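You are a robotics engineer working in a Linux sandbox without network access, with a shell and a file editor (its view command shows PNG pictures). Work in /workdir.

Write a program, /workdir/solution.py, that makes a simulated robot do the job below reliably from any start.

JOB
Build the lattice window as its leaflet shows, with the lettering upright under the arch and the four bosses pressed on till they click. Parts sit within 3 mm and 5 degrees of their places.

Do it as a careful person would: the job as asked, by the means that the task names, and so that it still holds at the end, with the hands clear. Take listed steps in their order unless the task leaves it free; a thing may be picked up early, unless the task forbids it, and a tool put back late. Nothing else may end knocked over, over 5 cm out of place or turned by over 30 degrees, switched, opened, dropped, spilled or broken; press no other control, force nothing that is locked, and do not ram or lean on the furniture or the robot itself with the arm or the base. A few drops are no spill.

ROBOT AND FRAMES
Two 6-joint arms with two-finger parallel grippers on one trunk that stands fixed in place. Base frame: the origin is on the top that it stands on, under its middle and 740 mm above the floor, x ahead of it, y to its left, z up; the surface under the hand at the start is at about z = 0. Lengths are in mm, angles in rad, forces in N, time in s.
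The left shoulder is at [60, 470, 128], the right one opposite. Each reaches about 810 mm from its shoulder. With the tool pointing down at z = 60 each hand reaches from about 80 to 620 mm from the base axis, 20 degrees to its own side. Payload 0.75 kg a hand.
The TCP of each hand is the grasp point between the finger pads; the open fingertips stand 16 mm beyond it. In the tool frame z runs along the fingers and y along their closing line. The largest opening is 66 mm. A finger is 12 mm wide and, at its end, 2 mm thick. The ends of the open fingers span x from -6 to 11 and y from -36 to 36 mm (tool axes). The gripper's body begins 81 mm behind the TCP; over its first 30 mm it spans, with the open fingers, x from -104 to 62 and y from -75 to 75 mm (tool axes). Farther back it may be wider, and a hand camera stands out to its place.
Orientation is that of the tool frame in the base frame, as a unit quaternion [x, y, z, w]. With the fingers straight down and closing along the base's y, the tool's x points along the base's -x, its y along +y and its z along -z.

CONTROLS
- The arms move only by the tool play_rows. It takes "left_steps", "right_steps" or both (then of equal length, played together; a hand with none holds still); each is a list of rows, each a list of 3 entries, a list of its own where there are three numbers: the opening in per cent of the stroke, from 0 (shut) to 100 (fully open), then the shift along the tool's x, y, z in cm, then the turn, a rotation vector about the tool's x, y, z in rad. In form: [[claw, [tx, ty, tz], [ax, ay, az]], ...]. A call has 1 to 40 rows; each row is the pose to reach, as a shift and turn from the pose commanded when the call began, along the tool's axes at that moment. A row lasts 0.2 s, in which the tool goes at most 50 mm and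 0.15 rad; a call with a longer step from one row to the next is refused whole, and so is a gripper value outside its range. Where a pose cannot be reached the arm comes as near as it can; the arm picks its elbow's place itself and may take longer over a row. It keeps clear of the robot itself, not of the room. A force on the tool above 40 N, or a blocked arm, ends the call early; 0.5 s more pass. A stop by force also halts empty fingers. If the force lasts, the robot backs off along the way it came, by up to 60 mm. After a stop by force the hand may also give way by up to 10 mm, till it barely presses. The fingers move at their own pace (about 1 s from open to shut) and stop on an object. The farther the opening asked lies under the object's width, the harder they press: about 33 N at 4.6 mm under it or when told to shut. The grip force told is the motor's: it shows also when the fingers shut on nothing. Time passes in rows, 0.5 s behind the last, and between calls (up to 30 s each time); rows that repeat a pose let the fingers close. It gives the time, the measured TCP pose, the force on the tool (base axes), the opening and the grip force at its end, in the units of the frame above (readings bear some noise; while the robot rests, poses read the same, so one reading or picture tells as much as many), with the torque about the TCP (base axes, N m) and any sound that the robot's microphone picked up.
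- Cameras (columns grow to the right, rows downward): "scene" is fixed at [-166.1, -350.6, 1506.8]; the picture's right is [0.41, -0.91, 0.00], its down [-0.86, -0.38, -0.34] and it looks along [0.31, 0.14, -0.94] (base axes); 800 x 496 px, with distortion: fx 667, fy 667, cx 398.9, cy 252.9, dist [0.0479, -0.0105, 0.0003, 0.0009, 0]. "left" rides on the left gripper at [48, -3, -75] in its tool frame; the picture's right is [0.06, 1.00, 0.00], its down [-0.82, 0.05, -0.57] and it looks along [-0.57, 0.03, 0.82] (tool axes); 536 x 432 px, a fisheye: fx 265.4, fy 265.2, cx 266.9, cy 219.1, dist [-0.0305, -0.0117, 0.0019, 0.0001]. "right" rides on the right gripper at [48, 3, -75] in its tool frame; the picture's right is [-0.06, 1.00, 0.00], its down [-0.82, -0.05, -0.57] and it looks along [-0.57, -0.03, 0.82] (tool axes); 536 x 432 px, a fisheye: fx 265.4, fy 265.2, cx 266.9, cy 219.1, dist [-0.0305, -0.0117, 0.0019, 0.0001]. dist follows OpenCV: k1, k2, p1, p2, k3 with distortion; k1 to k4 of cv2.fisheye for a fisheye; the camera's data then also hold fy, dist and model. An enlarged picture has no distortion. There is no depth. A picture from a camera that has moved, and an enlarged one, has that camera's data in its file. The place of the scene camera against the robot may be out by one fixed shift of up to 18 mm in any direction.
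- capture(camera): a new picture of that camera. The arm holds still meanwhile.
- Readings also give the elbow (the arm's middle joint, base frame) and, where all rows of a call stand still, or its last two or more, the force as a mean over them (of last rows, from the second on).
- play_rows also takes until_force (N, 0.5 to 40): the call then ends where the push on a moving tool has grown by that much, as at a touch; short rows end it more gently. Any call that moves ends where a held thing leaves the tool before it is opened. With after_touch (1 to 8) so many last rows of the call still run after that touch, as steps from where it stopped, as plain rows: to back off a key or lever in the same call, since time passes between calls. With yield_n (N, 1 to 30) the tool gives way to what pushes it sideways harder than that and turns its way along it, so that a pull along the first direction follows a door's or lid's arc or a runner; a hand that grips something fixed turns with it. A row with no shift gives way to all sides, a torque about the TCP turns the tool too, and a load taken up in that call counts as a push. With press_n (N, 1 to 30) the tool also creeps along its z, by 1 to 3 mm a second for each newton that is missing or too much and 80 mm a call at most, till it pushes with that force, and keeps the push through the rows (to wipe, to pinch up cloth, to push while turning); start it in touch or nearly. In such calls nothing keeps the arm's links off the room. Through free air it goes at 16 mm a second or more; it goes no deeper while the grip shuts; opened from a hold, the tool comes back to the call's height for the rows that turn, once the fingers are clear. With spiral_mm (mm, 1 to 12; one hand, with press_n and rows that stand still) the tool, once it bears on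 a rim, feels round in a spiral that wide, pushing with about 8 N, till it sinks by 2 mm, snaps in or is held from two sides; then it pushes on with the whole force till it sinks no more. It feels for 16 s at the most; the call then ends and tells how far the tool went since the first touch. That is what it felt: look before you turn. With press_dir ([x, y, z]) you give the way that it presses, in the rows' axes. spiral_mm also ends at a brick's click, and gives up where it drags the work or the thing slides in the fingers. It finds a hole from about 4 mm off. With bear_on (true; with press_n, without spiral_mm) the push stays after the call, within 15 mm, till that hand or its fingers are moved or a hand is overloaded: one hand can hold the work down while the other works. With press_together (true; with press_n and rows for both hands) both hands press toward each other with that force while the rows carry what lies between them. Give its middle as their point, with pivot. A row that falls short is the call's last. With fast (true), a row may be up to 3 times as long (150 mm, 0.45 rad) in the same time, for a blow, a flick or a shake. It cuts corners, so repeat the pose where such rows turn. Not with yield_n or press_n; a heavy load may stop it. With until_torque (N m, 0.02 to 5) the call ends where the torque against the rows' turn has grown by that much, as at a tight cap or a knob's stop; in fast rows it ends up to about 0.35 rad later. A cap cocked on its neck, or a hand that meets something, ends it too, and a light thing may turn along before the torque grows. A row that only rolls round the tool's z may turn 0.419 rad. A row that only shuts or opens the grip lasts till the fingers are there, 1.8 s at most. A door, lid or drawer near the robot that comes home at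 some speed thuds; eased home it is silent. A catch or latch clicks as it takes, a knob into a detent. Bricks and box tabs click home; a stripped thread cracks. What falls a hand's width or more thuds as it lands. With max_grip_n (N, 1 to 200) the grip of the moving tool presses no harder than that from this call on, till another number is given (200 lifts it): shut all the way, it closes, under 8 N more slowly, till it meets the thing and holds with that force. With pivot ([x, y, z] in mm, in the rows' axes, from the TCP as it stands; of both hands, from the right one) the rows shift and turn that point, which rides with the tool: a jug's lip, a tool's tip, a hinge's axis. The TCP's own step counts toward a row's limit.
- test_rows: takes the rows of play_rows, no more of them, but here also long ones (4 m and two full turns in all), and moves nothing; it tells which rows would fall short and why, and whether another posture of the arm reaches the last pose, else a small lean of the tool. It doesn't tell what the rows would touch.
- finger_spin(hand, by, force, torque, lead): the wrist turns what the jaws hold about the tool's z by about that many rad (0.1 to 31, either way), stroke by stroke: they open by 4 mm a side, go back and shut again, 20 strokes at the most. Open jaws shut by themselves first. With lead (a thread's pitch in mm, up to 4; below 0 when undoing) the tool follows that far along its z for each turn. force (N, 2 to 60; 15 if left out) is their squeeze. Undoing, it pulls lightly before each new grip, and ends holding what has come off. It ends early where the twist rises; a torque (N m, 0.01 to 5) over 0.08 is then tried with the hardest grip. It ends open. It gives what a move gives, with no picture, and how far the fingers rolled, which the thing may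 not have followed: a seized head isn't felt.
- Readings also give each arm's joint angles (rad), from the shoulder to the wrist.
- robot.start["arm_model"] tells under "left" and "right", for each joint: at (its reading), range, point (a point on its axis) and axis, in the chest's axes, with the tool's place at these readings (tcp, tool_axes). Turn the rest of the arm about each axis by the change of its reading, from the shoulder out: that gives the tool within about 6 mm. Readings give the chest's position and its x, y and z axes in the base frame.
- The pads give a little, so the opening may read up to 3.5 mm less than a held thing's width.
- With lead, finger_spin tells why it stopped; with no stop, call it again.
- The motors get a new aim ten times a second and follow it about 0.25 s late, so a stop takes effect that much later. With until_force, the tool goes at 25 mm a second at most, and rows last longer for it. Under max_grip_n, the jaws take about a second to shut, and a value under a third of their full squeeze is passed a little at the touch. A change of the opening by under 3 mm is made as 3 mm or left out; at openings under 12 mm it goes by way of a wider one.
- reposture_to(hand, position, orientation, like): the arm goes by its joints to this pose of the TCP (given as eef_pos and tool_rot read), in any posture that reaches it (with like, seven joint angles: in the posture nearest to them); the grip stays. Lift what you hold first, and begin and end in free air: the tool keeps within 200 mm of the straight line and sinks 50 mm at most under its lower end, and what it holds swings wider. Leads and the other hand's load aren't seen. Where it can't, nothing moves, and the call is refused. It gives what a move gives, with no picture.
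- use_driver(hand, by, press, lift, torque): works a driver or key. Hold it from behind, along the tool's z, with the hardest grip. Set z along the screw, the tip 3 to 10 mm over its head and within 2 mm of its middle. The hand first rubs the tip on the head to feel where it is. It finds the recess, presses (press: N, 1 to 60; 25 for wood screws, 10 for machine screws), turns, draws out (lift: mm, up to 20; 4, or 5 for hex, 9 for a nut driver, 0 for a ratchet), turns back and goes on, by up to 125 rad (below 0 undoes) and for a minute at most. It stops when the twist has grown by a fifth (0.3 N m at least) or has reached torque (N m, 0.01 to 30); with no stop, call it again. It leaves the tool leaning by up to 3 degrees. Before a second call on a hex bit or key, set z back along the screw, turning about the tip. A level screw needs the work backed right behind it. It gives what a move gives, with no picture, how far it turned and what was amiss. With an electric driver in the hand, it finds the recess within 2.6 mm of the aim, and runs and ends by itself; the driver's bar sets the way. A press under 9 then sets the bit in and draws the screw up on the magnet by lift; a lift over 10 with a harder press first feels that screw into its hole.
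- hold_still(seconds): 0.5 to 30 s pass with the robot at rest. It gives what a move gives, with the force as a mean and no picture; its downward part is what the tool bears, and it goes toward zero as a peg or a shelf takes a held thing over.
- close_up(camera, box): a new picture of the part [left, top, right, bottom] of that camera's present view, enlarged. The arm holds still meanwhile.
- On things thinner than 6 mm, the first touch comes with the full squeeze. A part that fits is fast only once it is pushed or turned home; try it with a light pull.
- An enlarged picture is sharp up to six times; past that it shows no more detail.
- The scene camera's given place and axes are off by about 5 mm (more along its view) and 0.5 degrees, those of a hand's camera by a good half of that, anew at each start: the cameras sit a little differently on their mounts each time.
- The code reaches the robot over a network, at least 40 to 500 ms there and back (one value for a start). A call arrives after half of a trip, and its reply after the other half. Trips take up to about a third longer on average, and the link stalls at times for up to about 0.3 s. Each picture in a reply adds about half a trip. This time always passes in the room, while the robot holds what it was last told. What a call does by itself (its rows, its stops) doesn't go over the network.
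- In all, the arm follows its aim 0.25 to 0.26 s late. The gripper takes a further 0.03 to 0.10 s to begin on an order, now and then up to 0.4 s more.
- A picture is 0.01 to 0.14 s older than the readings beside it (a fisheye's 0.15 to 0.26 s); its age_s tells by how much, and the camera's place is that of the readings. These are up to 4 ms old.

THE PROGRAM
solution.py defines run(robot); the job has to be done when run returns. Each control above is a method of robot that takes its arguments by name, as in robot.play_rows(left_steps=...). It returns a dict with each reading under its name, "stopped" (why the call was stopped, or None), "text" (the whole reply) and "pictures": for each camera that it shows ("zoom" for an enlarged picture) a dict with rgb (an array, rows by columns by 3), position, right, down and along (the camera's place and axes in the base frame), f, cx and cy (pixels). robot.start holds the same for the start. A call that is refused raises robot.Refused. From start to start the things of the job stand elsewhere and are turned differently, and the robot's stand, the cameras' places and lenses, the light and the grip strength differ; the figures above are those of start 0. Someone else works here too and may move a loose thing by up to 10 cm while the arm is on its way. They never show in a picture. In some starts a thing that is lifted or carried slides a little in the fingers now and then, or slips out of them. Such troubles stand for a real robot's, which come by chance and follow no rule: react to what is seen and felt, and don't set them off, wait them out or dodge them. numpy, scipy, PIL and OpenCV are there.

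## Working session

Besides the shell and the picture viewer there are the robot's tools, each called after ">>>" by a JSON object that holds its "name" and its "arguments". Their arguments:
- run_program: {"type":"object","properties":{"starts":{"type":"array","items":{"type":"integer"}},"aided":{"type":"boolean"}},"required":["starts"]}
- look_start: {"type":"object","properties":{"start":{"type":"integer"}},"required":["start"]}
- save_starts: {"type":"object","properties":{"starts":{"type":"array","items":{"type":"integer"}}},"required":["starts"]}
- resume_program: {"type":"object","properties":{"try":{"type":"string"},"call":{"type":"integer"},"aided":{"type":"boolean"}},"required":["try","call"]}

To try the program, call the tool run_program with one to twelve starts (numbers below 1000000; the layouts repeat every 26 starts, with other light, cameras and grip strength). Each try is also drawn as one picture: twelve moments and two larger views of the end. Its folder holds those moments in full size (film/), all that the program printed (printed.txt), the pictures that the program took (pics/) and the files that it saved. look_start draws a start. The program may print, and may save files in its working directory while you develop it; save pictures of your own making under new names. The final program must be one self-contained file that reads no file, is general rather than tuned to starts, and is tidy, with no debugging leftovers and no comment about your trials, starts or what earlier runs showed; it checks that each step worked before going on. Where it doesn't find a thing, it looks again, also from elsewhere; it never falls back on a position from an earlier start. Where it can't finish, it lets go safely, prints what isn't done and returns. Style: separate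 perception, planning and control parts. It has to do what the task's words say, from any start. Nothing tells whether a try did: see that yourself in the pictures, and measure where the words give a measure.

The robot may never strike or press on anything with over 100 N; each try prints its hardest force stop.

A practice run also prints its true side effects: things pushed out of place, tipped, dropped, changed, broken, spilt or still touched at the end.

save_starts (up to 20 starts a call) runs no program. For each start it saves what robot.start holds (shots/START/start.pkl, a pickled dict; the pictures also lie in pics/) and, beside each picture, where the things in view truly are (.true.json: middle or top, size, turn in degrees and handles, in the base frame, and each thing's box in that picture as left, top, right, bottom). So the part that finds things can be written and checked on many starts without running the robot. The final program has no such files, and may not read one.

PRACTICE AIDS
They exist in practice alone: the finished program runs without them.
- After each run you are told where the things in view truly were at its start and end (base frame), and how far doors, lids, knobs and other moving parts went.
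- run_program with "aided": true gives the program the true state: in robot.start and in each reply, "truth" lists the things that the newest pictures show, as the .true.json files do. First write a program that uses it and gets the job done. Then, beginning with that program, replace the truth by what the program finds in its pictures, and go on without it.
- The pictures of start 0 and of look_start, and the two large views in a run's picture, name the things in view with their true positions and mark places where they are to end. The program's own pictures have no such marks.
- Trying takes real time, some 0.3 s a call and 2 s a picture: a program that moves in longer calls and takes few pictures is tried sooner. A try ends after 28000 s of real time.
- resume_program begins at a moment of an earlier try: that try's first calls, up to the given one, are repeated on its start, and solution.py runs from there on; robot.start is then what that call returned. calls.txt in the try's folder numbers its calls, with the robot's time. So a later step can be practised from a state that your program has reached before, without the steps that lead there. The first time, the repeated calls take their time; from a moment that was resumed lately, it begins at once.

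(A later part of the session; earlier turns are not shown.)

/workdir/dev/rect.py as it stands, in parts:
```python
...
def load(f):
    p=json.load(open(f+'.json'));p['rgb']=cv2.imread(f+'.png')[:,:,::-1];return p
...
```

View /workdir/dev/a.jpg

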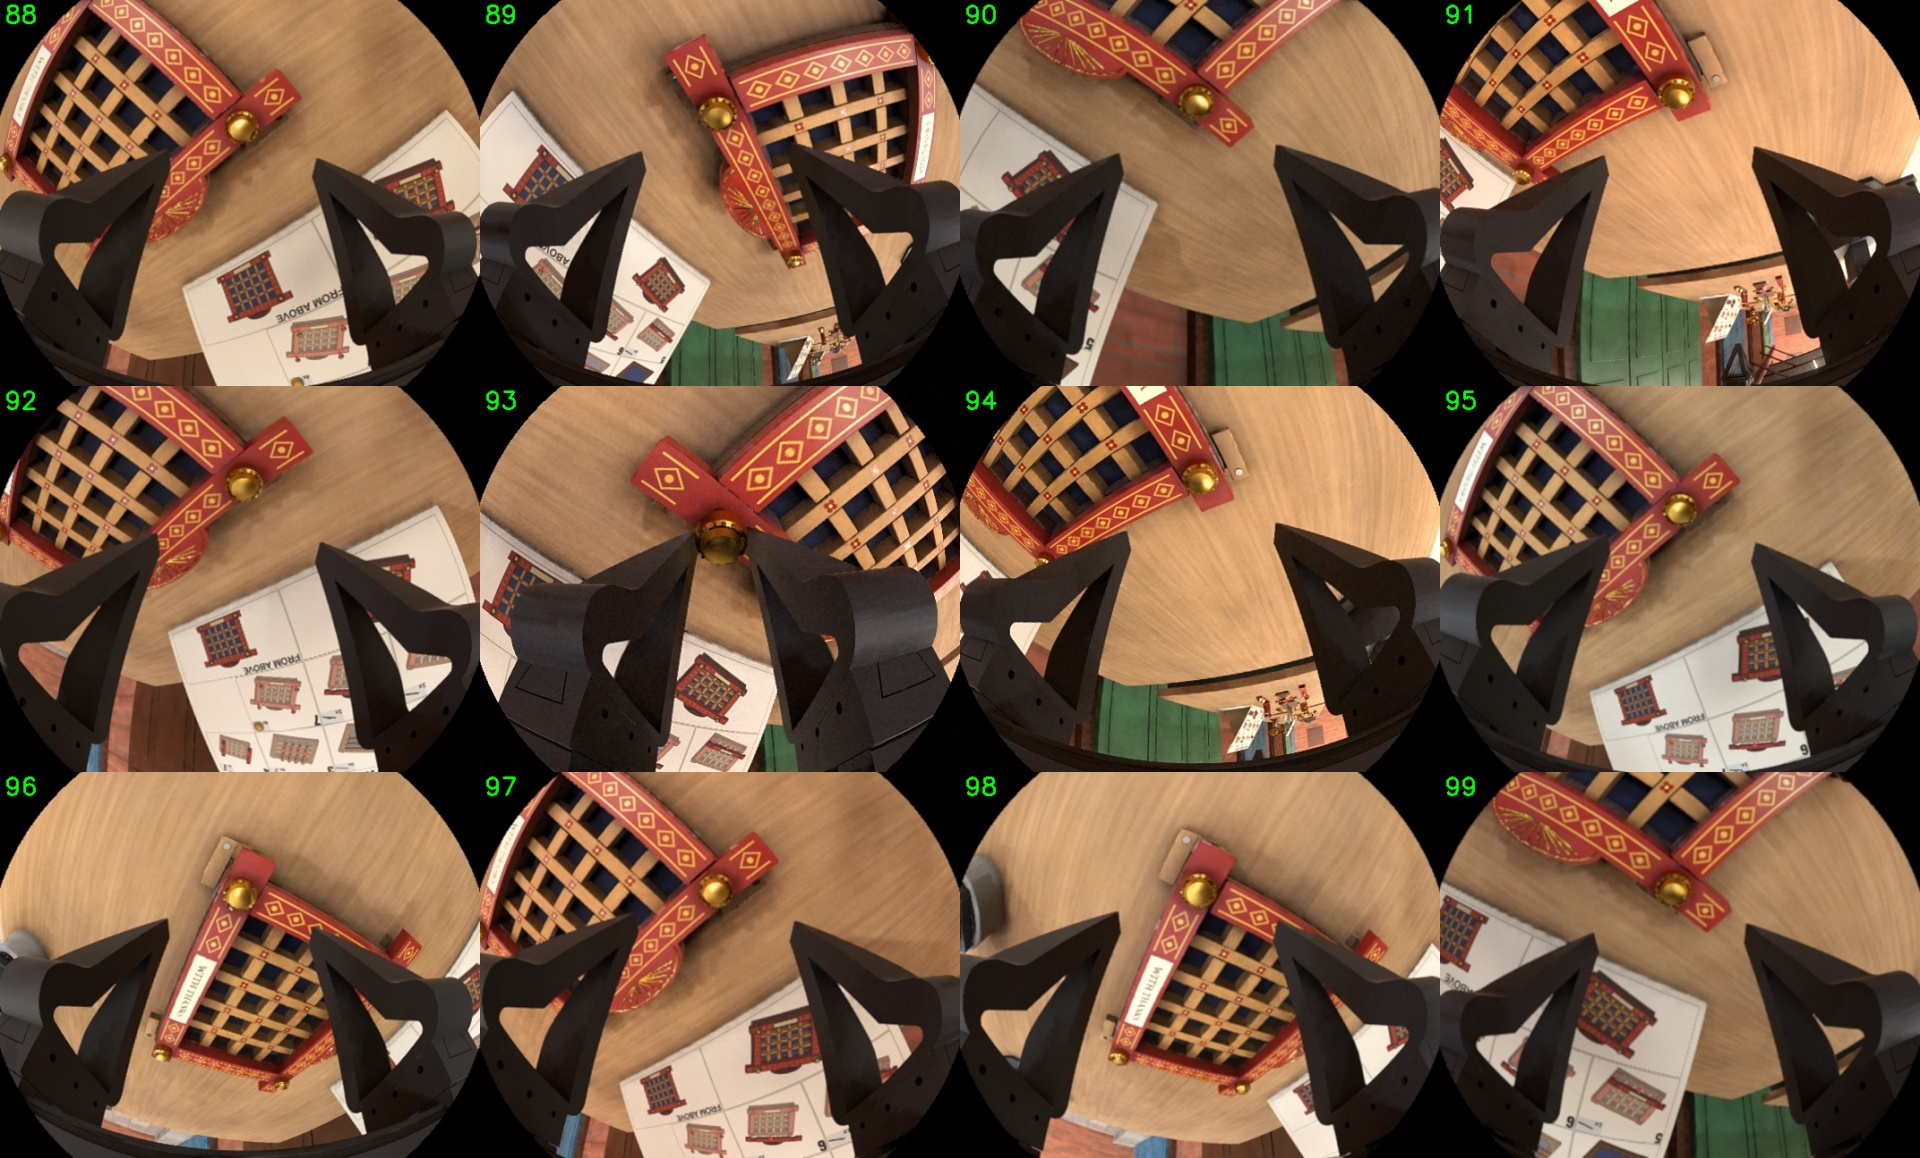

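>>> {"name": "run_program", "arguments": {"starts": [100,101,102,103,104,105,106,107,108,109,110,111]}}

```text
start 100: the program ran to its end; ended at 2010 s after 1121 calls; force stops 6, the hardest at 40 N; side effects: none; picture: runs/045_start100/film.png
truly, at the start (base frame, mm): long lattice bar middle [201.0, 383.0, 8.0], turned -93.0 degrees; long lattice bar middle [270.0, 337.0, 8.0], turned -98.0 degrees; long lattice bar middle [351.0, 432.0, 8.0], turned 87.0 degrees; flowered lattice bar middle [272.0, -43.0, 8.0], turned 3.0 degrees; flowered lattice bar middle [342.0, -219.0, 8.0], turned -178.0 degrees; flowered lattice bar middle [354.0, -156.0, 8.0], turned 178.0 degrees; flowered lattice bar middle [533.0, -190.0, 8.0], turned -110.0 degrees; window jamb middle [277.0, -283.0, 8.0], turned 1.0 degrees; window jamb middle [270.0, -346.0, 8.0], turned 6.0 degrees; window sill middle [79.0, 177.0, 8.0], turned -53.0 degrees; arched lintel middle [431.0, 445.0, 8.0], turned -91.0 degrees; corner boss middle [353.0, -102.0, 8.0], turned -83.0 degrees; corner boss middle [467.0, -120.0, 8.0], turned 29.0 degrees; corner boss middle [220.0, -89.0, 8.0], turned -123.0 degrees; corner boss middle [281.0, -468.0, 8.0], turned 27.0 degrees; window frame middle [320.0, 100.0, 24.0], turned -90.0 degrees
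truly, at the end (base frame, mm): long lattice bar middle [359.0, 99.0, 14.0], turned -90.0 degrees; long lattice bar middle [321.0, 99.0, 14.0], turned -90.0 degrees; long lattice bar middle [283.0, 100.0, 14.0], turned 90.0 degrees; flowered lattice bar middle [321.0, 156.0, 14.0], turned 0.0 degrees; flowered lattice bar middle [320.0, 43.0, 14.0], turned 180.0 degrees; flowered lattice bar middle [321.0, 80.0, 14.0], turned 0.0 degrees; flowered lattice bar middle [321.0, 118.0, 14.0], turned 0.0 degrees; window jamb middle [321.0, 203.0, 30.0], turned 180.0 degrees; window jamb middle [320.0, -4.0, 30.0], turned 0.0 degrees; window sill middle [237.0, 100.0, 30.0], turned -90.0 degrees; arched lintel middle [417.0, 100.0, 30.0], turned -90.0 degrees; corner boss middle [404.0, -4.0, 48.0], turned -23.0 degrees; corner boss middle [405.0, 202.0, 47.0], turned 33.0 degrees; corner boss middle [237.0, 203.0, 47.0], turned -101.0 degrees; corner boss middle [236.0, -3.0, 47.0], turned 89.0 degrees; window frame middle [321.0, 99.0, 24.0], turned -90.0 degrees
Trying again, since the long bar is not where it was.
The window is not finished: a boss has not clicked.

start 101: the program ran to its end; ended at 1025 s after 608 calls; force stops 0; side effects: none; picture: runs/045_start101/film.png
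truly, at the start (base frame, mm): long lattice bar middle [242.0, 374.0, 8.0], turned -109.0 degrees; long lattice bar middle [93.0, 141.0, 8.0], turned 47.0 degrees; long lattice bar middle [330.0, 295.0, 8.0], turned -93.0 degrees; flowered lattice bar middle [199.0, -166.0, 8.0], turned 162.0 degrees; flowered lattice bar middle [421.0, -220.0, 8.0], turned 4.0 degrees; flowered lattice bar middle [526.0, -389.0, 8.0], turned -151.0 degrees; flowered lattice bar middle [143.0, -287.0, 8.0], turned 156.0 degrees; window jamb middle [320.0, -412.0, 8.0], turned -15.0 degrees; window jamb middle [299.0, -562.0, 8.0], turned -18.0 degrees; window sill middle [376.0, 315.0, 8.0], turned -93.0 degrees; arched lintel middle [494.0, 312.0, 8.0], turned -67.0 degrees; corner boss middle [425.0, -168.0, 8.0], turned 172.0 degrees; corner boss middle [501.0, 38.0, 8.0], turned 8.0 degrees; corner boss middle [405.0, -279.0, 8.0], turned -136.0 degrees; corner boss middle [367.0, -346.0, 8.0], turned -97.0 degrees; window frame middle [320.0, 0.0, 24.0], turned -90.0 degrees
truly, at the end (base frame, mm): long lattice bar middle [283.0, 1.0, 14.0], turned -90.0 degrees; long lattice bar middle [359.0, 1.0, 14.0], turned 90.0 degrees; long lattice bar middle [321.0, 1.0, 14.0], turned -90.0 degrees; flowered lattice bar middle [322.0, -56.0, 14.0], turned 180.0 degrees; flowered lattice bar middle [322.0, 20.0, 14.0], turned 0.0 degrees; flowered lattice bar middle [321.0, -18.0, 14.0], turned 0.0 degrees; flowered lattice bar middle [321.0, 58.0, 14.0], turned -180.0 degrees; window jamb middle [320.0, 105.0, 30.0], turned -180.0 degrees; window jamb middle [321.0, -102.0, 30.0], turned 0.0 degrees; window sill middle [237.0, 1.0, 30.0], turned -90.0 degrees; arched lintel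 middle [416.0, 2.0, 30.0], turned -90.0 degrees; corner boss middle [237.0, 104.0, 47.0], turned 164.0 degrees; corner boss middle [405.0, 104.0, 47.0], turned 0.0 degrees; corner boss middle [405.0, -102.0, 47.0], turned -113.0 degrees; corner boss middle [237.0, -102.0, 47.0], turned -44.0 degrees
The window is built.

start 102: the program ran to its end; ended at 1463 s after 797 calls; force stops 0; side effects: none; picture: runs/045_start102/film.png
truly, at the start (base frame, mm): long lattice bar middle [223.0, 386.0, 8.0], turned -91.0 degrees; long lattice bar middle [59.0, 193.0, 8.0], turned -34.0 degrees; long lattice bar middle [288.0, 412.0, 8.0], turned 90.0 degrees; flowered lattice bar middle [255.0, -140.0, 8.0], turned 0.0 degrees; flowered lattice bar middle [403.0, -5.0, 8.0], turned 84.0 degrees; flowered lattice bar middle [297.0, -275.0, 8.0], turned -9.0 degrees; flowered lattice bar middle [492.0, -272.0, 8.0], turned -35.0 degrees; window jamb middle [167.0, -333.0, 8.0], turned 6.0 degrees; window jamb middle [273.0, -488.0, 8.0], turned 39.0 degrees; window sill middle [369.0, 395.0, 8.0], turned 79.0 degrees; arched lintel middle [489.0, 437.0, 8.0], turned 93.0 degrees; corner boss middle [388.0, -150.0, 8.0], turned 1.0 degrees; corner boss middle [325.0, -192.0, 8.0], turned -123.0 degrees; corner boss middle [327.0, -101.0, 8.0], turned -9.0 degrees; corner boss middle [141.0, -164.0, 8.0], turned 6.0 degrees; window frame middle [270.0, 50.0, 24.0], turned -90.0 degrees
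truly, at the end (base frame, mm): long lattice bar middle [308.0, 51.0, 14.0], turned -90.0 degrees; long lattice bar middle [270.0, 50.0, 14.0], turned -90.0 degrees; long lattice bar middle [232.0, 50.0, 14.0], turned 90.0 degrees; flowered lattice bar middle [270.0, 69.0, 14.0], turned -180.0 degrees; flowered lattice bar middle [270.0, 107.0, 14.0], turned 0.0 degrees; flowered lattice bar middle [270.0, 32.0, 14.0], turned 1.0 degrees; flowered lattice bar middle [271.0, -6.0, 14.0], turned 0.0 degrees; window jamb middle [270.0, 154.0, 30.0], turned -180.0 degrees; window jamb middle [271.0, -52.0, 30.0], turned 0.0 degrees; window sill middle [186.0, 50.0, 30.0], turned -90.0 degrees; arched lintel middle [367.0, 52.0, 30.0], turned -89.0 degrees; corner boss middle [354.0, 154.0, 47.0], turned -49.0 degrees; corner boss middle [355.0, -52.0, 47.0], turned -115.0 degrees; corner boss middle [186.0, 153.0, 47.0], turned 84.0 degrees; corner boss middle [187.0, -53.0, 47.0], turned 1.0 degrees
Trying again, since the boss slipped out of the fingers.
Trying again, since the boss is not where it was.
The window is built.

start 103: the program ran to its end; ended at 1135 s after 650 calls; force stops 0; side effects: none; picture: runs/045_start103/film.png
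truly, at the start (base frame, mm): long lattice bar middle [57.0, 125.0, 8.0], turned -153.0 degrees; long lattice bar middle [226.0, 326.0, 8.0], turned 73.0 degrees; long lattice bar middle [307.0, 336.0, 8.0], turned -92.0 degrees; flowered lattice bar middle [283.0, -156.0, 8.0], turned -175.0 degrees; flowered lattice bar middle [262.0, -474.0, 8.0], turned 138.0 degrees; flowered lattice bar middle [274.0, -275.0, 8.0], turned 178.0 degrees; flowered lattice bar middle [270.0, -220.0, 8.0], turned 5.0 degrees; window jamb middle [277.0, -321.0, 8.0], turned -2.0 degrees; window jamb middle [292.0, -379.0, 8.0], turned -4.0 degrees; window sill middle [402.0, 399.0, 8.0], turned -106.0 degrees; arched lintel middle [528.0, 377.0, 8.0], turned -99.0 degrees; corner boss middle [445.0, -38.0, 8.0], turned -85.0 degrees; corner boss middle [537.0, -262.0, 8.0], turned 166.0 degrees; corner boss middle [478.0, 57.0, 8.0], turned 57.0 degrees; corner boss middle [398.0, -211.0, 8.0], turned 37.0 degrees; window frame middle [320.0, 50.0, 24.0], turned -90.0 degrees
truly, at the end (base frame, mm): long lattice bar middle [359.0, 50.0, 14.0], turned -90.0 degrees; long lattice bar middle [321.0, 49.0, 14.0], turned 90.0 degrees; long lattice bar middle [283.0, 49.0, 14.0], turned -90.0 degrees; flowered lattice bar middle [321.0, 69.0, 14.0], turned -180.0 degrees; flowered lattice bar middle [321.0, 106.0, 14.0], turned 0.0 degrees; flowered lattice bar middle [321.0, 31.0, 14.0], turned 0.0 degrees; flowered lattice bar middle [321.0, -7.0, 14.0], turned 0.0 degrees; window jamb middle [321.0, 153.0, 30.0], turned -180.0 degrees; window jamb middle [321.0, -53.0, 30.0], turned 0.0 degrees; window sill middle [237.0, 50.0, 30.0], turned -90.0 degrees; arched lintel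 middle [417.0, 50.0, 30.0], turned -90.0 degrees; corner boss middle [405.0, -53.0, 47.0], turned -24.0 degrees; corner boss middle [236.0, 152.0, 47.0], turned 135.0 degrees; corner boss middle [404.0, 153.0, 47.0], turned 67.0 degrees; corner boss middle [237.0, -54.0, 47.0], turned 61.0 degrees
The window is built.

start 104: the program ran to its end; ended at 1296 s after 638 calls; force stops 0; side effects: none; picture: runs/045_start104/film.png
truly, at the start (base frame, mm): long lattice bar middle [141.0, 124.0, 8.0], turned 99.0 degrees; long lattice bar middle [235.0, 265.0, 8.0], turned -63.0 degrees; long lattice bar middle [315.0, 143.0, 8.0], turned 90.0 degrees; flowered lattice bar middle [265.0, -320.0, 8.0], turned 12.0 degrees; flowered lattice bar middle [123.0, -134.0, 8.0], turned 155.0 degrees; flowered lattice bar middle [480.0, -147.0, 8.0], turned -107.0 degrees; flowered lattice bar middle [270.0, -408.0, 8.0], turned -2.0 degrees; window jamb middle [294.0, -473.0, 8.0], turned -6.0 degrees; window jamb middle [198.0, -631.0, 8.0], turned -63.0 degrees; window sill middle [383.0, 245.0, 8.0], turned 92.0 degrees; arched lintel middle [448.0, 253.0, 8.0], turned -88.0 degrees; corner boss middle [552.0, -470.0, 8.0], turned 141.0 degrees; corner boss middle [349.0, -619.0, 8.0], turned -49.0 degrees; corner boss middle [390.0, -332.0, 8.0], turned -71.0 degrees; corner boss middle [456.0, -566.0, 8.0], turned -36.0 degrees; window frame middle [320.0, -100.0, 24.0], turned -90.0 degrees
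truly, at the end (base frame, mm): long lattice bar middle [358.0, -101.0, 14.0], turned 90.0 degrees; long lattice bar middle [320.0, -101.0, 14.0], turned -90.0 degrees; long lattice bar middle [282.0, -101.0, 14.0], turned 90.0 degrees; flowered lattice bar middle [321.0, -158.0, 14.0], turned 0.0 degrees; flowered lattice bar middle [320.0, -82.0, 14.0], turned 0.0 degrees; flowered lattice bar middle [320.0, -44.0, 14.0], turned -180.0 degrees; flowered lattice bar middle [321.0, -119.0, 14.0], turned 0.0 degrees; window jamb middle [320.0, -204.0, 30.0], turned 0.0 degrees; window jamb middle [321.0, 2.0, 30.0], turned 0.0 degrees; window sill middle [235.0, -101.0, 30.0], turned -90.0 degrees; arched lintel middle [416.0, -101.0, 30.0], turned -90.0 degrees; corner boss middle [404.0, 2.0, 47.0], turned -171.0 degrees; corner boss middle [236.0, -204.0, 47.0], turned 23.0 degrees; corner boss middle [404.0, -204.0, 47.0], turned -36.0 degrees; corner boss middle [236.0, 2.0, 47.0], turned 46.0 degrees; window frame middle [320.0, -101.0, 24.0], turned -90.0 degrees
Trying again, since the fingers do not get down beside the long bar.
The window is built.

start 105: the program ran to its end; ended at 983 s after 565 calls; force stops 0; side effects: none; picture: runs/045_start105/film.png
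truly, at the start (base frame, mm): long lattice bar middle [282.0, 280.0, 8.0], turned 77.0 degrees; long lattice bar middle [81.0, 201.0, 8.0], turned -82.0 degrees; long lattice bar middle [154.0, 266.0, 8.0], turned -108.0 degrees; flowered lattice bar middle [479.0, -382.0, 8.0], turned 42.0 degrees; flowered lattice bar middle [156.0, 46.0, 8.0], turned 85.0 degrees; flowered lattice bar middle [247.0, -205.0, 8.0], turned -176.0 degrees; flowered lattice bar middle [255.0, -382.0, 8.0], turned -156.0 degrees; window jamb middle [189.0, -155.0, 8.0], turned 4.0 degrees; window jamb middle [277.0, -535.0, 8.0], turned -34.0 degrees; window sill middle [378.0, 333.0, 8.0], turned -89.0 degrees; arched lintel middle [459.0, 355.0, 8.0], turned -90.0 degrees; corner boss middle [471.0, 6.0, 8.0], turned -5.0 degrees; corner boss middle [464.0, -122.0, 8.0], turned -153.0 degrees; corner boss middle [314.0, -254.0, 8.0], turned -6.0 degrees; corner boss middle [455.0, -477.0, 8.0], turned 64.0 degrees; window frame middle [320.0, 0.0, 24.0], turned -90.0 degrees
truly, at the end (base frame, mm): long lattice bar middle [320.0, 1.0, 14.0], turned 90.0 degrees; long lattice bar middle [358.0, 1.0, 14.0], turned -90.0 degrees; long lattice bar middle [282.0, 1.0, 14.0], turned -90.0 degrees; flowered lattice bar middle [320.0, 20.0, 14.0], turned 0.0 degrees; flowered lattice bar middle [320.0, 58.0, 14.0], turned -180.0 degrees; flowered lattice bar middle [320.0, -18.0, 14.0], turned -180.0 degrees; flowered lattice bar middle [320.0, -56.0, 14.0], turned -180.0 degrees; window jamb middle [320.0, 104.0, 30.0], turned -180.0 degrees; window jamb middle [321.0, -102.0, 30.0], turned 0.0 degrees; window sill middle [237.0, 0.0, 30.0], turned -90.0 degrees; arched lintel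 middle [416.0, 1.0, 30.0], turned -90.0 degrees; corner boss middle [404.0, 104.0, 47.0], turned -51.0 degrees; corner boss middle [236.0, 104.0, 47.0], turned -135.0 degrees; corner boss middle [404.0, -102.0, 47.0], turned -23.0 degrees; corner boss middle [236.0, -102.0, 47.0], turned 136.0 degrees
The window is built.

start 106: the program ran to its end; ended at 1276 s after 685 calls; force stops 0; side effects: none; picture: runs/045_start106/film.png
truly, at the start (base frame, mm): long lattice bar middle [45.0, 137.0, 8.0], turned 156.0 degrees; long lattice bar middle [189.0, 341.0, 8.0], turned -112.0 degrees; long lattice bar middle [264.0, 382.0, 8.0], turned -84.0 degrees; flowered lattice bar middle [216.0, -131.0, 8.0], turned 13.0 degrees; flowered lattice bar middle [510.0, -271.0, 8.0], turned -17.0 degrees; flowered lattice bar middle [301.0, -481.0, 8.0], turned -142.0 degrees; flowered lattice bar middle [190.0, -244.0, 8.0], turned -174.0 degrees; window jamb middle [257.0, -346.0, 8.0], turned 1.0 degrees; window jamb middle [284.0, -389.0, 8.0], turned 0.0 degrees; window sill middle [328.0, 360.0, 8.0], turned -90.0 degrees; arched lintel middle [397.0, 366.0, 8.0], turned -88.0 degrees; corner boss middle [396.0, -118.0, 8.0], turned -32.0 degrees; corner boss middle [407.0, -24.0, 8.0], turned 83.0 degrees; corner boss middle [411.0, -452.0, 8.0], turned 21.0 degrees; corner boss middle [345.0, -189.0, 8.0], turned 6.0 degrees; window frame middle [270.0, 50.0, 24.0], turned -90.0 degrees
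truly, at the end (base frame, mm): long lattice bar middle [270.0, 51.0, 14.0], turned 91.0 degrees; long lattice bar middle [308.0, 51.0, 14.0], turned -89.0 degrees; long lattice bar middle [231.0, 50.0, 14.0], turned -89.0 degrees; flowered lattice bar middle [269.0, 32.0, 14.0], turned 1.0 degrees; flowered lattice bar middle [269.0, 69.0, 14.0], turned 1.0 degrees; flowered lattice bar middle [271.0, -6.0, 14.0], turned -180.0 degrees; flowered lattice bar middle [269.0, 107.0, 14.0], turned 0.0 degrees; window jamb middle [268.0, 153.0, 30.0], turned -179.0 degrees; window jamb middle [270.0, -52.0, 30.0], turned 1.0 degrees; window sill middle [185.0, 50.0, 30.0], turned -90.0 degrees; arched lintel middle [365.0, 52.0, 30.0], turned -90.0 degrees; corner boss middle [185.0, 153.0, 47.0], turned -21.0 degrees; corner boss middle [353.0, 154.0, 47.0], turned 98.0 degrees; corner boss middle [186.0, -53.0, 47.0], turned 91.0 degrees; corner boss middle [354.0, -52.0, 47.0], turned 24.0 degrees
The window is built.

start 107: the program ran to its end; ended at 1829 s after 955 calls; force stops 1, the hardest at 40 N; side effects: none; picture: runs/045_start107/film.png
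truly, at the start (base frame, mm): long lattice bar middle [290.0, 256.0, 8.0], turned 93.0 degrees; long lattice bar middle [244.0, 227.0, 8.0], turned -90.0 degrees; long lattice bar middle [107.0, 71.0, 8.0], turned -82.0 degrees; flowered lattice bar middle [115.0, -167.0, 8.0], turned -118.0 degrees; flowered lattice bar middle [195.0, -285.0, 8.0], turned 5.0 degrees; flowered lattice bar middle [229.0, -400.0, 8.0], turned 6.0 degrees; flowered lattice bar middle [571.0, -474.0, 8.0], turned 89.0 degrees; window jamb middle [334.0, -480.0, 8.0], turned -11.0 degrees; window jamb middle [291.0, -588.0, 8.0], turned -161.0 degrees; window sill middle [346.0, 342.0, 8.0], turned 83.0 degrees; arched lintel middle [507.0, 270.0, 8.0], turned -129.0 degrees; corner boss middle [430.0, -342.0, 8.0], turned -110.0 degrees; corner boss middle [472.0, -159.0, 8.0], turned 54.0 degrees; corner boss middle [490.0, -495.0, 8.0], turned 86.0 degrees; corner boss middle [486.0, -541.0, 8.0], turned -173.0 degrees; window frame middle [320.0, -100.0, 24.0], turned -90.0 degrees
truly, at the end (base frame, mm): long lattice bar middle [321.0, -99.0, 14.0], turned 90.0 degrees; long lattice bar middle [283.0, -99.0, 14.0], turned -90.0 degrees; long lattice bar middle [359.0, -99.0, 14.0], turned -90.0 degrees; flowered lattice bar middle [321.0, -119.0, 14.0], turned 180.0 degrees; flowered lattice bar middle [321.0, -156.0, 14.0], turned 0.0 degrees; flowered lattice bar middle [321.0, -42.0, 14.0], turned 0.0 degrees; flowered lattice bar middle [321.0, -80.0, 14.0], turned 180.0 degrees; window jamb middle [321.0, -203.0, 30.0], turned 0.0 degrees; window jamb middle [322.0, 3.0, 30.0], turned -180.0 degrees; window sill middle [236.0, -100.0, 30.0], turned -90.0 degrees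; arched lintel middle [417.0, -100.0, 30.0], turned -90.0 degrees; corner boss middle [405.0, 3.0, 47.0], turned -64.0 degrees; corner boss middle [237.0, 4.0, 47.0], turned -15.0 degrees; corner boss middle [405.0, -203.0, 47.0], turned 136.0 degrees; corner boss middle [237.0, -202.0, 47.0], turned -90.0 degrees; window frame middle [321.0, -100.0, 24.0], turned -90.0 degrees
The window is built.

start 108: the program ran to its end; ended at 1137 s after 673 calls; force stops 0; side effects: none; picture: runs/045_start108/film.png
truly, at the start (base frame, mm): long lattice bar middle [130.0, 274.0, 8.0], turned -102.0 degrees; long lattice bar middle [278.0, 266.0, 8.0], turned 92.0 degrees; long lattice bar middle [213.0, 239.0, 8.0], turned -89.0 degrees; flowered lattice bar middle [305.0, -190.0, 8.0], turned 0.0 degrees; flowered lattice bar middle [263.0, -241.0, 8.0], turned 9.0 degrees; flowered lattice bar middle [357.0, -298.0, 8.0], turned 1.0 degrees; flowered lattice bar middle [183.0, -339.0, 8.0], turned -7.0 degrees; window jamb middle [437.0, -415.0, 8.0], turned -23.0 degrees; window jamb middle [300.0, -550.0, 8.0], turned 163.0 degrees; window sill middle [365.0, 329.0, 8.0], turned -90.0 degrees; arched lintel middle [453.0, 293.0, 8.0], turned -93.0 degrees; corner boss middle [357.0, -156.0, 8.0], turned -5.0 degrees; corner boss middle [649.0, -302.0, 8.0], turned 158.0 degrees; corner boss middle [427.0, -166.0, 8.0], turned 88.0 degrees; corner boss middle [187.0, -121.0, 8.0], turned 111.0 degrees; window frame middle [320.0, 0.0, 24.0], turned -90.0 degrees
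truly, at the end (base frame, mm): long lattice bar middle [359.0, -1.0, 14.0], turned -90.0 degrees; long lattice bar middle [283.0, -1.0, 14.0], turned 90.0 degrees; long lattice bar middle [321.0, -1.0, 14.0], turned -90.0 degrees; flowered lattice bar middle [320.0, -58.0, 14.0], turned 0.0 degrees; flowered lattice bar middle [321.0, 18.0, 14.0], turned 0.0 degrees; flowered lattice bar middle [322.0, 56.0, 14.0], turned 0.0 degrees; flowered lattice bar middle [321.0, -20.0, 14.0], turned 0.0 degrees; window jamb middle [322.0, 102.0, 30.0], turned 180.0 degrees; window jamb middle [322.0, -104.0, 30.0], turned 180.0 degrees; window sill middle [237.0, 0.0, 30.0], turned -90.0 degrees; arched lintel middle [418.0, -1.0, 30.0], turned -90.0 degrees; corner boss middle [237.0, -104.0, 47.0], turned 27.0 degrees; corner boss middle [237.0, 102.0, 47.0], turned -134.0 degrees; corner boss middle [405.0, -104.0, 47.0], turned 24.0 degrees; corner boss middle [405.0, 102.0, 47.0], turned 158.0 degrees
The window is built.

start 109: the program ran to its end; ended at 1800 s after 1000 calls; force stops 3, the hardest at 40 N; side effects: none; picture: runs/045_start109/film.png
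truly, at the start (base frame, mm): long lattice bar middle [138.0, 104.0, 8.0], turned 76.0 degrees; long lattice bar middle [231.0, 525.0, 8.0], turned 117.0 degrees; long lattice bar middle [311.0, 366.0, 8.0], turned 86.0 degrees; flowered lattice bar middle [300.0, -88.0, 8.0], turned -7.0 degrees; flowered lattice bar middle [302.0, -182.0, 8.0], turned 166.0 degrees; flowered lattice bar middle [74.0, -64.0, 8.0], turned -87.0 degrees; flowered lattice bar middle [415.0, -126.0, 8.0], turned 95.0 degrees; window jamb middle [291.0, -257.0, 8.0], turned 3.0 degrees; window jamb middle [219.0, -365.0, 8.0], turned -17.0 degrees; window sill middle [378.0, 410.0, 8.0], turned -90.0 degrees; arched lintel middle [439.0, 444.0, 8.0], turned -88.0 degrees; corner boss middle [475.0, 80.0, 8.0], turned -148.0 degrees; corner boss middle [374.0, -406.0, 8.0], turned -64.0 degrees; corner boss middle [458.0, -55.0, 8.0], turned 97.0 degrees; corner boss middle [602.0, -222.0, 8.0], turned -56.0 degrees; window frame middle [320.0, 100.0, 24.0], turned -90.0 degrees
truly, at the end (base frame, mm): long lattice bar middle [320.0, 100.0, 14.0], turned 90.0 degrees; long lattice bar middle [357.0, 100.0, 14.0], turned 90.0 degrees; long lattice bar middle [281.0, 100.0, 14.0], turned 90.0 degrees; flowered lattice bar middle [319.0, 81.0, 14.0], turned 0.0 degrees; flowered lattice bar middle [319.0, 43.0, 14.0], turned 180.0 degrees; flowered lattice bar middle [321.0, 157.0, 14.0], turned 0.0 degrees; flowered lattice bar middle [320.0, 118.0, 14.0], turned 180.0 degrees; window jamb middle [318.0, -4.0, 30.0], turned 0.0 degrees; window jamb middle [320.0, 202.0, 30.0], turned 180.0 degrees; window sill middle [235.0, 100.0, 30.0], turned -90.0 degrees; arched lintel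 middle [415.0, 99.0, 30.0], turned -91.0 degrees; corner boss middle [404.0, 203.0, 47.0], turned -60.0 degrees; corner boss middle [235.0, -3.0, 47.0], turned -20.0 degrees; corner boss middle [236.0, 203.0, 47.0], turned 66.0 degrees; corner boss middle [403.0, -3.0, 47.0], turned -151.0 degrees; window frame middle [320.0, 100.0, 24.0], turned -90.0 degrees
Trying again, since the jamb is not where it was.
Trying again, since the fingers do not get down beside the boss.
The window is built.

start 110: the program ran to its end; ended at 1375 s after 770 calls; force stops 1, the hardest at 40 N; side effects: none; picture: runs/045_start110/film.png
truly, at the start (base frame, mm): long lattice bar middle [238.0, 395.0, 8.0], turned -91.0 degrees; long lattice bar middle [289.0, 371.0, 8.0], turned 77.0 degrees; long lattice bar middle [124.0, 269.0, 8.0], turned 46.0 degrees; flowered lattice bar middle [316.0, -50.0, 8.0], turned -3.0 degrees; flowered lattice bar middle [226.0, -105.0, 8.0], turned 14.0 degrees; flowered lattice bar middle [292.0, -279.0, 8.0], turned -175.0 degrees; flowered lattice bar middle [302.0, -448.0, 8.0], turned -28.0 degrees; window jamb middle [482.0, -398.0, 8.0], turned -94.0 degrees; window jamb middle [299.0, -342.0, 8.0], turned 8.0 degrees; window sill middle [390.0, 441.0, 8.0], turned -84.0 degrees; arched lintel middle [539.0, 449.0, 8.0], turned -114.0 degrees; corner boss middle [454.0, 45.0, 8.0], turned -154.0 degrees; corner boss middle [477.0, -190.0, 8.0], turned 104.0 degrees; corner boss middle [539.0, -197.0, 8.0], turned -74.0 degrees; corner boss middle [424.0, -94.0, 8.0], turned -135.0 degrees; window frame middle [320.0, 100.0, 24.0], turned -90.0 degrees
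truly, at the end (base frame, mm): long lattice bar middle [321.0, 100.0, 14.0], turned -90.0 degrees; long lattice bar middle [284.0, 99.0, 14.0], turned 90.0 degrees; long lattice bar middle [359.0, 100.0, 14.0], turned 90.0 degrees; flowered lattice bar middle [321.0, 81.0, 14.0], turned -180.0 degrees; flowered lattice bar middle [322.0, 118.0, 14.0], turned -180.0 degrees; flowered lattice bar middle [322.0, 156.0, 14.0], turned 0.0 degrees; flowered lattice bar middle [321.0, 42.0, 14.0], turned 180.0 degrees; window jamb middle [322.0, 203.0, 30.0], turned 0.0 degrees; window jamb middle [322.0, -3.0, 30.0], turned 0.0 degrees; window sill middle [238.0, 100.0, 30.0], turned -90.0 degrees; arched lintel middle [418.0, 100.0, 30.0], turned -90.0 degrees; corner boss middle [405.0, 203.0, 47.0], turned -9.0 degrees; corner boss middle [405.0, -3.0, 47.0], turned 66.0 degrees; corner boss middle [237.0, 203.0, 47.0], turned -32.0 degrees; corner boss middle [237.0, -3.0, 47.0], turned -136.0 degrees; window frame middle [321.0, 100.0, 24.0], turned -90.0 degrees
Trying again, since the long bar is not where it was.
The window is built.

start 111: the program ran to its end; ended at 1431 s after 736 calls; force stops 0; side effects: none; picture: runs/045_start111/film.png
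truly, at the start (base frame, mm): long lattice bar middle [133.0, 190.0, 8.0], turned -99.0 degrees; long lattice bar middle [240.0, 400.0, 8.0], turned 98.0 degrees; long lattice bar middle [293.0, 289.0, 8.0], turned -95.0 degrees; flowered lattice bar middle [276.0, -509.0, 8.0], turned -29.0 degrees; flowered lattice bar middle [329.0, -240.0, 8.0], turned 5.0 degrees; flowered lattice bar middle [566.0, -435.0, 8.0], turned 98.0 degrees; flowered lattice bar middle [381.0, -166.0, 8.0], turned 4.0 degrees; window jamb middle [295.0, -405.0, 8.0], turned -10.0 degrees; window jamb middle [302.0, -295.0, 8.0], turned 7.0 degrees; window sill middle [381.0, 343.0, 8.0], turned -88.0 degrees; arched lintel middle [444.0, 383.0, 8.0], turned -90.0 degrees; corner boss middle [515.0, -236.0, 8.0], turned -73.0 degrees; corner boss middle [452.0, -30.0, 8.0], turned -63.0 degrees; corner boss middle [123.0, -213.0, 8.0], turned 165.0 degrees; corner boss middle [507.0, -285.0, 8.0], turned -70.0 degrees; window frame middle [320.0, 0.0, 24.0], turned -90.0 degrees
truly, at the end (base frame, mm): long lattice bar middle [359.0, -1.0, 14.0], turned -90.0 degrees; long lattice bar middle [321.0, -1.0, 14.0], turned 90.0 degrees; long lattice bar middle [283.0, -1.0, 14.0], turned -90.0 degrees; flowered lattice bar middle [321.0, -58.0, 14.0], turned 0.0 degrees; flowered lattice bar middle [321.0, -20.0, 14.0], turned 0.0 degrees; flowered lattice bar middle [322.0, 57.0, 14.0], turned 0.0 degrees; flowered lattice bar middle [321.0, 18.0, 14.0], turned 0.0 degrees; window jamb middle [321.0, -103.0, 30.0], turned 0.0 degrees; window jamb middle [321.0, 103.0, 30.0], turned -180.0 degrees; window sill middle [237.0, -1.0, 30.0], turned -90.0 degrees; arched lintel middle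 [416.0, 0.0, 30.0], turned -90.0 degrees; corner boss middle [405.0, 102.0, 47.0], turned 4.0 degrees; corner boss middle [237.0, 102.0, 47.0], turned -44.0 degrees; corner boss middle [237.0, -104.0, 47.0], turned 163.0 degrees; corner boss middle [405.0, -104.0, 47.0], turned -42.0 degrees
Trying again, since the long bar slipped out of the fingers.
Trying again, since the long bar is not where it was.
The window is built.
```

```bash
cd /workdir; cat dev/harness.py; cat dev/r3.py; cat dev/ps.py; python3 - <<'E'
import json,glob
f=sorted(glob.glob('/workdir/shots/0/pics/*scene.true.json'))
d=json.load(open(f[0])); print(json.dumps(d[-3:] if isinstance(d,list) else d)[:1500])
E
```

```text
# ---- development harness ----
import pickle, os, time, io, glob, traceback
np.set_printoptions(precision=1, suppress=True, linewidth=200)
CALLS, LAST, LOG, FITS, TRUTH = [0], [None], [], [], []
OUT = open('notes.txt', 'w') if 'runs' in os.getcwd() else io.StringIO()
def tw(T): return twist_of(T) * [1, 1, 1, 1e3, 1e3, 1e3]
def note(*a):
    print(CALLS[0], *[f'{x:.2f}' if isinstance(x, (float, np.floating)) else ' '.join(str(x).split()) if isinstance(x, np.ndarray) else x for x in a], file=OUT, flush=True)
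class Spy:
    def __init__(s, r): s.r = r; s.start = r.start; s.Refused = r.Refused
    def __getattr__(s, n):
        def call(**k):
            CALLS[0] += 1
            rep = getattr(s.r, n)(**k)
            if n in ('capture', 'close_up'):
                os.makedirs('own', exist_ok=True); TRUTH.append((CALLS[0], rep.get('truth')))
                cv2.imwrite('own/%d.png' % CALLS[0], rep['pictures'][k['camera'] if n == 'capture' else 'zoom']['rgb'][:, :, ::-1], [cv2.IMWRITE_PNG_COMPRESSION, 1])
            else:
                LAST[0] = rep
                odd = [l for l in rep['text'].split('\n') if l and not l.startswith(('time', 'left_', 'right_', 'chest', 'left joints allow', 'right joints allow', 'stops so far'))]
                if odd and n != 'test_rows': note('   TEXT', ' | '.join(odd)[:600])
            return rep
        return call
_send = Arm.send
def send(s, c, **k):
    try: return _send(s, c, **k)
    finally: LOG.append(dict(call=CALLS[0], side=s.side, cmd=s.chain.inverse(s.command), q=s.joints, aim=s.aim, sense=s.sense.copy(), n=len(c), width=s.width, tool=s.tool, force=LAST[0][s.side + '_contact_force'], t=LAST[0]['time']))
Arm.send = send
_init = Picture.__init__
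def init(s, d):
    _init(s, d); s.call = CALLS[0]; s.meta = {k: v for k, v in d.items() if k != 'rgb'}; s.masked = None
Picture.__init__ = init
_mask = Picture.mask_fingers
def mask(s, tool, w): _mask(s, tool, w); s.masked = (inv(s.pose) @ tool, w)
Picture.mask_fingers = mask
def names(bodies):
    bodies = [c for sh, T in bodies for c in sh.bodies(T)]
    N = {id(v): k for k, v in SHAPES.items()}; N[id(FRAME)] = 'frame'
    return [(N[id(sh)], T) for sh, T in bodies if id(sh) in N]
_fit = fit_pose
def fit_pose(pictures, shape, guess, spread, others=(), reaches=(10, 5, 4)):
    f = _fit(pictures, shape, guess, spread, others, reaches)
    FITS.append(dict(pics=[(p.call, p.meta, p.pose, p.masked) for p in pictures], shape=names(shape.bodies(np.eye(4))), guess=guess, spread=spread, others=names(others), reaches=reaches, pose=f.pose, score=f.score))
    return f
KINDS = {'long lattice bar': 'long bar', 'flowered lattice bar': 'flowered bar', 'window jamb': 'jamb', 'window sill': 'sill', 'arched lintel': 'lintel', 'corner boss': 'boss'}
def true_pose(t):
    T = flat(*t['centre'][:2], 0, np.radians(t['yaw']))
    return T @ pose((0, -12, 0)) if 'lintel' in t['name'] else T
def aid(b):
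    for t in b.robot.start['truth']:
        if t['name'] == 'window frame': b.bench.frame = true_pose(t)
        elif t['name'] in KINDS: b.bench.loose.append(Part(KINDS[t['name']], true_pose(t)))
def _shared():
    d = {'c' + k: v for k, v in globals().items() if isinstance(v, type) and v.__module__ == Spy.__module__}
    d.update({'s' + k: v for k, v in SHAPES.items()}); d['frame'] = FRAME
    d.update({'p%s%d' % (k, i): s for k, v in POSTURES.items() for i, s in enumerate(v) if i})
    return d
def checkpoint(b):
    ids = {id(v): k for k, v in _shared().items()}; ids[id(b.robot)] = 'robot'
    class P(pickle.Pickler):
        def persistent_id(s, o): return ids.get(id(o))
    os.makedirs('/workdir/dev/ck', exist_ok=True)
    with open('/workdir/dev/ck/%s@%d.pkl' % (key_of(LAST[0]), CALLS[0]), 'wb') as f: P(f).dump((b, CALLS[0]))
    note('CHECKPOINT t', LAST[0]['time'], 'cpu', time.process_time())
_take = Bench.take_stock
def take(s, pictures, after_mishap):
    if 'runs' in os.getcwd():
        ids = {id(v): k for k, v in _shared().items()}
        class P(pickle.Pickler):
            def persistent_id(s, o): return ids.get(id(o))
        calls = [p.call for p in pictures]
        truth = {(t['name'], tuple(t['centre'])): t for c, ts in TRUTH if c in calls for t in ts or () if t['name'] in KINDS}
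        with open('own/stock%d.pkl' % CALLS[0], 'wb') as f: P(f).dump((s, [(p.call, p.meta, p.pose, p.masked) for p in pictures], after_mishap, list(truth.values())))
        if after_mishap:
            have = [p.pose for p in s.loose] + [T for _, T in s.work()[1:]]
            for t in truth.values():
                if min(norm(T[:3, 3] + 8 * UP - t['centre']) for T in have or [np.eye(4)]) > (29 if 'lintel' in t['name'] else 18): note('  TRUE', t['name'], t['centre'], t['yaw'], 'tilt', t.get('tilt'))
    found = _take(s, pictures, after_mishap)
    if after_mishap: note('  FOUND', [(p.kind, p.posture, round(float(p.score), 2), p.pose[:3, 3].round().tolist(), round(np.degrees(yaw_of(p.pose)))) for p in found])
    return found
Bench.take_stock = take
def key_of(rep): return '_'.join('%.0f' % v for s in SIDES for v in rep[s + '_eef_pos'])
_checkpoint = checkpoint
def checkpoint(b):
    b.robot.hold_still(seconds=0.5); _checkpoint(b)
_run = run
def run(robot):
    spy = Spy(robot); LAST[0] = robot.start
    try:
        if robot.start['time'] > 0:
            d = _shared(); d['robot'] = spy
            class U(pickle.Unpickler):
                def persistent_load(s, k): return d[k]
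            num = lambda k: np.array(k.split('_'), float)
            near = [f for f in glob.glob('/workdir/dev/ck/*.pkl') if abs(num(os.path.basename(f)[:-4].split('@')[0]) - num(key_of(robot.start))).max() < (12 if AT else 1.5)]
            for f in sorted(near, key=os.path.getmtime)[::-1]:
                b, CALLS[0] = U(open(f, 'rb')).load()
                if not AT or CALLS[0] == AT: break
            assert not AT or CALLS[0] == AT
            resumed(b)
        else:
            _run(spy)
    except Exception:
        note(traceback.format_exc()); print('CRASH', traceback.format_exc()[-100:])
    finally:
        pickle.dump((LOG, FITS), open('log.pkl', 'wb'))
def resumed(b):
    try: b.build()
    finally: b.stand_back()
def _setstate(s, d):
    if 'quarters' in d: d['posture'] = d.pop('quarters')
    s.__dict__.update(d)
Part.__setstate__ = _setstate
AT = 0


def from_file(robot, name, calls):
    spy = Spy(robot); LAST[0] = robot.start
    d = _shared(); d['robot'] = spy
    class U(pickle.Unpickler):
        def persistent_load(s, k): return d[k]
    b, _ = U(open('/workdir/dev/ck/' + name, 'rb')).load(); CALLS[0] = calls
    return b
def tell(b, arm):
    arm.look()
    for t in TRUTH[-1][1] or ():
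        if 'boss' in t['name'] or 'lintel' in t['name']: note(' TRUE', {k: v for k, v in t.items() if k not in ('box', 'size')})
def run(robot):
    b = from_file(robot, '405_195_83_309_-463_225.pkl', 775)
    e = [e for e in pickle.load(open('/workdir/runs/025_start41/log.pkl', 'rb'))[0] if e['call'] <= 775]
    for side, arm in b.crew.arms.items():
        last = [x for x in e if x['side'] == side][-1]
        arm.read(robot.start); arm.aim, arm.sense, arm.command = last['aim'], last['sense'], arm.chain.forward(last['cmd'])
    try:
        arm = b.crew.arms['right']; arm.opening = OPEN; arm.heard = ''
        boss = b.bench.stock('boss')[0]; seat = SEATS['boss'][3]
        tell(b, arm)
        b.sight_seated(arm, boss, seat)
        boss.pose = b.bench.frame @ seat
        move = b.planner.press(boss, 'right')
        b.crew.travel(arm, shifted(boss.pose @ move.grip.tool, 35 * UP))
        touch = b.scout.sight_frame(arm, arm.look(), [(boss.shape, boss.pose)]) @ seat @ move.grip.tool
        arm.look([190, 60, 350, 220])
        arm.set_opening(0)
        arm.approach(shifted(touch, 6 * UP), TIP[None], 0.7)
        def say(): note('  press', apply(arm.tool, TIP) - apply(touch, TIP), LAST[0][arm.side + '_contact_force'])
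        with suppress(Mishap):
            while not arm.clicked() and (touch - arm.target)[2, 3] < 22:
                arm.lower(2.5, 2.5); say()
            middle = arm.target
            for radius in (2, 4):
                for a in np.arange(6) * np.pi / 3:
                    if not arm.clicked():
                        note('wiggle', radius, a)
                        arm.move(shifted(middle, rot(a * UP) @ (radius, 0, 0)), step=3, free=False); say()
        arm.move(shifted(touch, 15 * UP), step=6)
        arm.opening = OPEN; arm.rise(20)
        b.sight_seated(arm, boss, seat)
        tell(b, arm)
        arm.look([190, 60, 350, 220])
    except Exception:
        note(traceback.format_exc())
    pickle.dump((LOG, FITS), open('log.pkl', 'wb'))
"""ps.py RUNS: press statistics"""
import glob,sys,re,numpy as np
for f in sorted(sum((glob.glob('/workdir/runs/%s*/notes.txt'%a) for a in sys.argv[1:]),[])):
    out=[];cur=[];snap=False
    for l in open(f):
        w=l.split()
        if len(w)<2: continue
        if w[1]=='press': cur.append([float(x) for x in re.findall(r'-?\d+\.\d*',l)])
        elif w[1]=='TEXT':
            if 'snap' in l: snap=True
            if 'force' in l: out.append('F')
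        elif cur:
            a=np.array(cur);out.append('%d%s(%.0f)'%(len(a),'' if snap else 'x',a[:,5].max()));cur=[];snap=False
        elif w[1]=='MOVE': snap=False
    print(f[14:-10].replace('start',''),*out)
{"time_s": 0.0, "things": [{"name": "long lattice bar", "centre": [141.0, 124.0, 8.0], "size": [202.0, 12.0, 16.0], "yaw": 99.0, "tilt": 0, "foot_top_z": [0.0, 16.0], "box": [229, 266, 313, 292]}, {"name": "long lattice bar", "centre": [235.0, 265.0, 8.0], "size": [202.0, 12.0, 16.0], "yaw": -63.0, "tilt": 0, "foot_top_z": [0.0, 16.0], "box": [193, 217, 279, 229]}, {"name": "long lattice bar", "centre": [315.0, 143.0, 8.0], "size": [202.0, 12.0, 16.0], "yaw": 90.0, "tilt": 0, "foot_top_z": [0.0, 16.0], "box": [259, 195, 336, 231]}, {"name": "flowered lattice bar", "centre": [265.0, -320.0, 8.0], "size": [164.0, 12.0, 16.0], "yaw": 12.0, "tilt": 0, "foot_top_z": [0.0, 16.0], "box": [457, 271, 475, 340]}, {"name": "flowered lattice bar", "centre": [123.0, -134.0, 8.0], "size": [164.0, 12.0, 16.0], "yaw": 155.0, "tilt": 0, "foot_top_z": [0.0, 16.0], "box": [338, 303, 396, 354]}, {"name": "flowered lattice bar", "centre": [480.0, -147.0, 8.0], "size": [164.0, 12.0, 16.0], "yaw": -107.0, "tilt": 0, "foot_top_z": [0.0, 16.0], "box": [406, 177, 460, 222]}, {"name": "flowered lattice bar", "centre": [270.0, -408.0, 8.0], "size": [164.0, 12.0, 16.0], "yaw": -2.0, "tilt": 0, "foot_top_z": [0.0, 16.0], "box": [486, 294, 511, 351]}, {"name": "window jamb", "centre": [294.0, -473.0, 8.0], "size": [194.0, 26.0, 16.0], "yaw": -6.0, "tilt": 0, "foot_top_z": [0.0, 16.0], "box": [539, 282, 556, 320]}, {"name": "window jamb", "centre": [198.0, -631.0, 8.0], "size": [194.0, 26.0, 16.0], "yaw": -
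```

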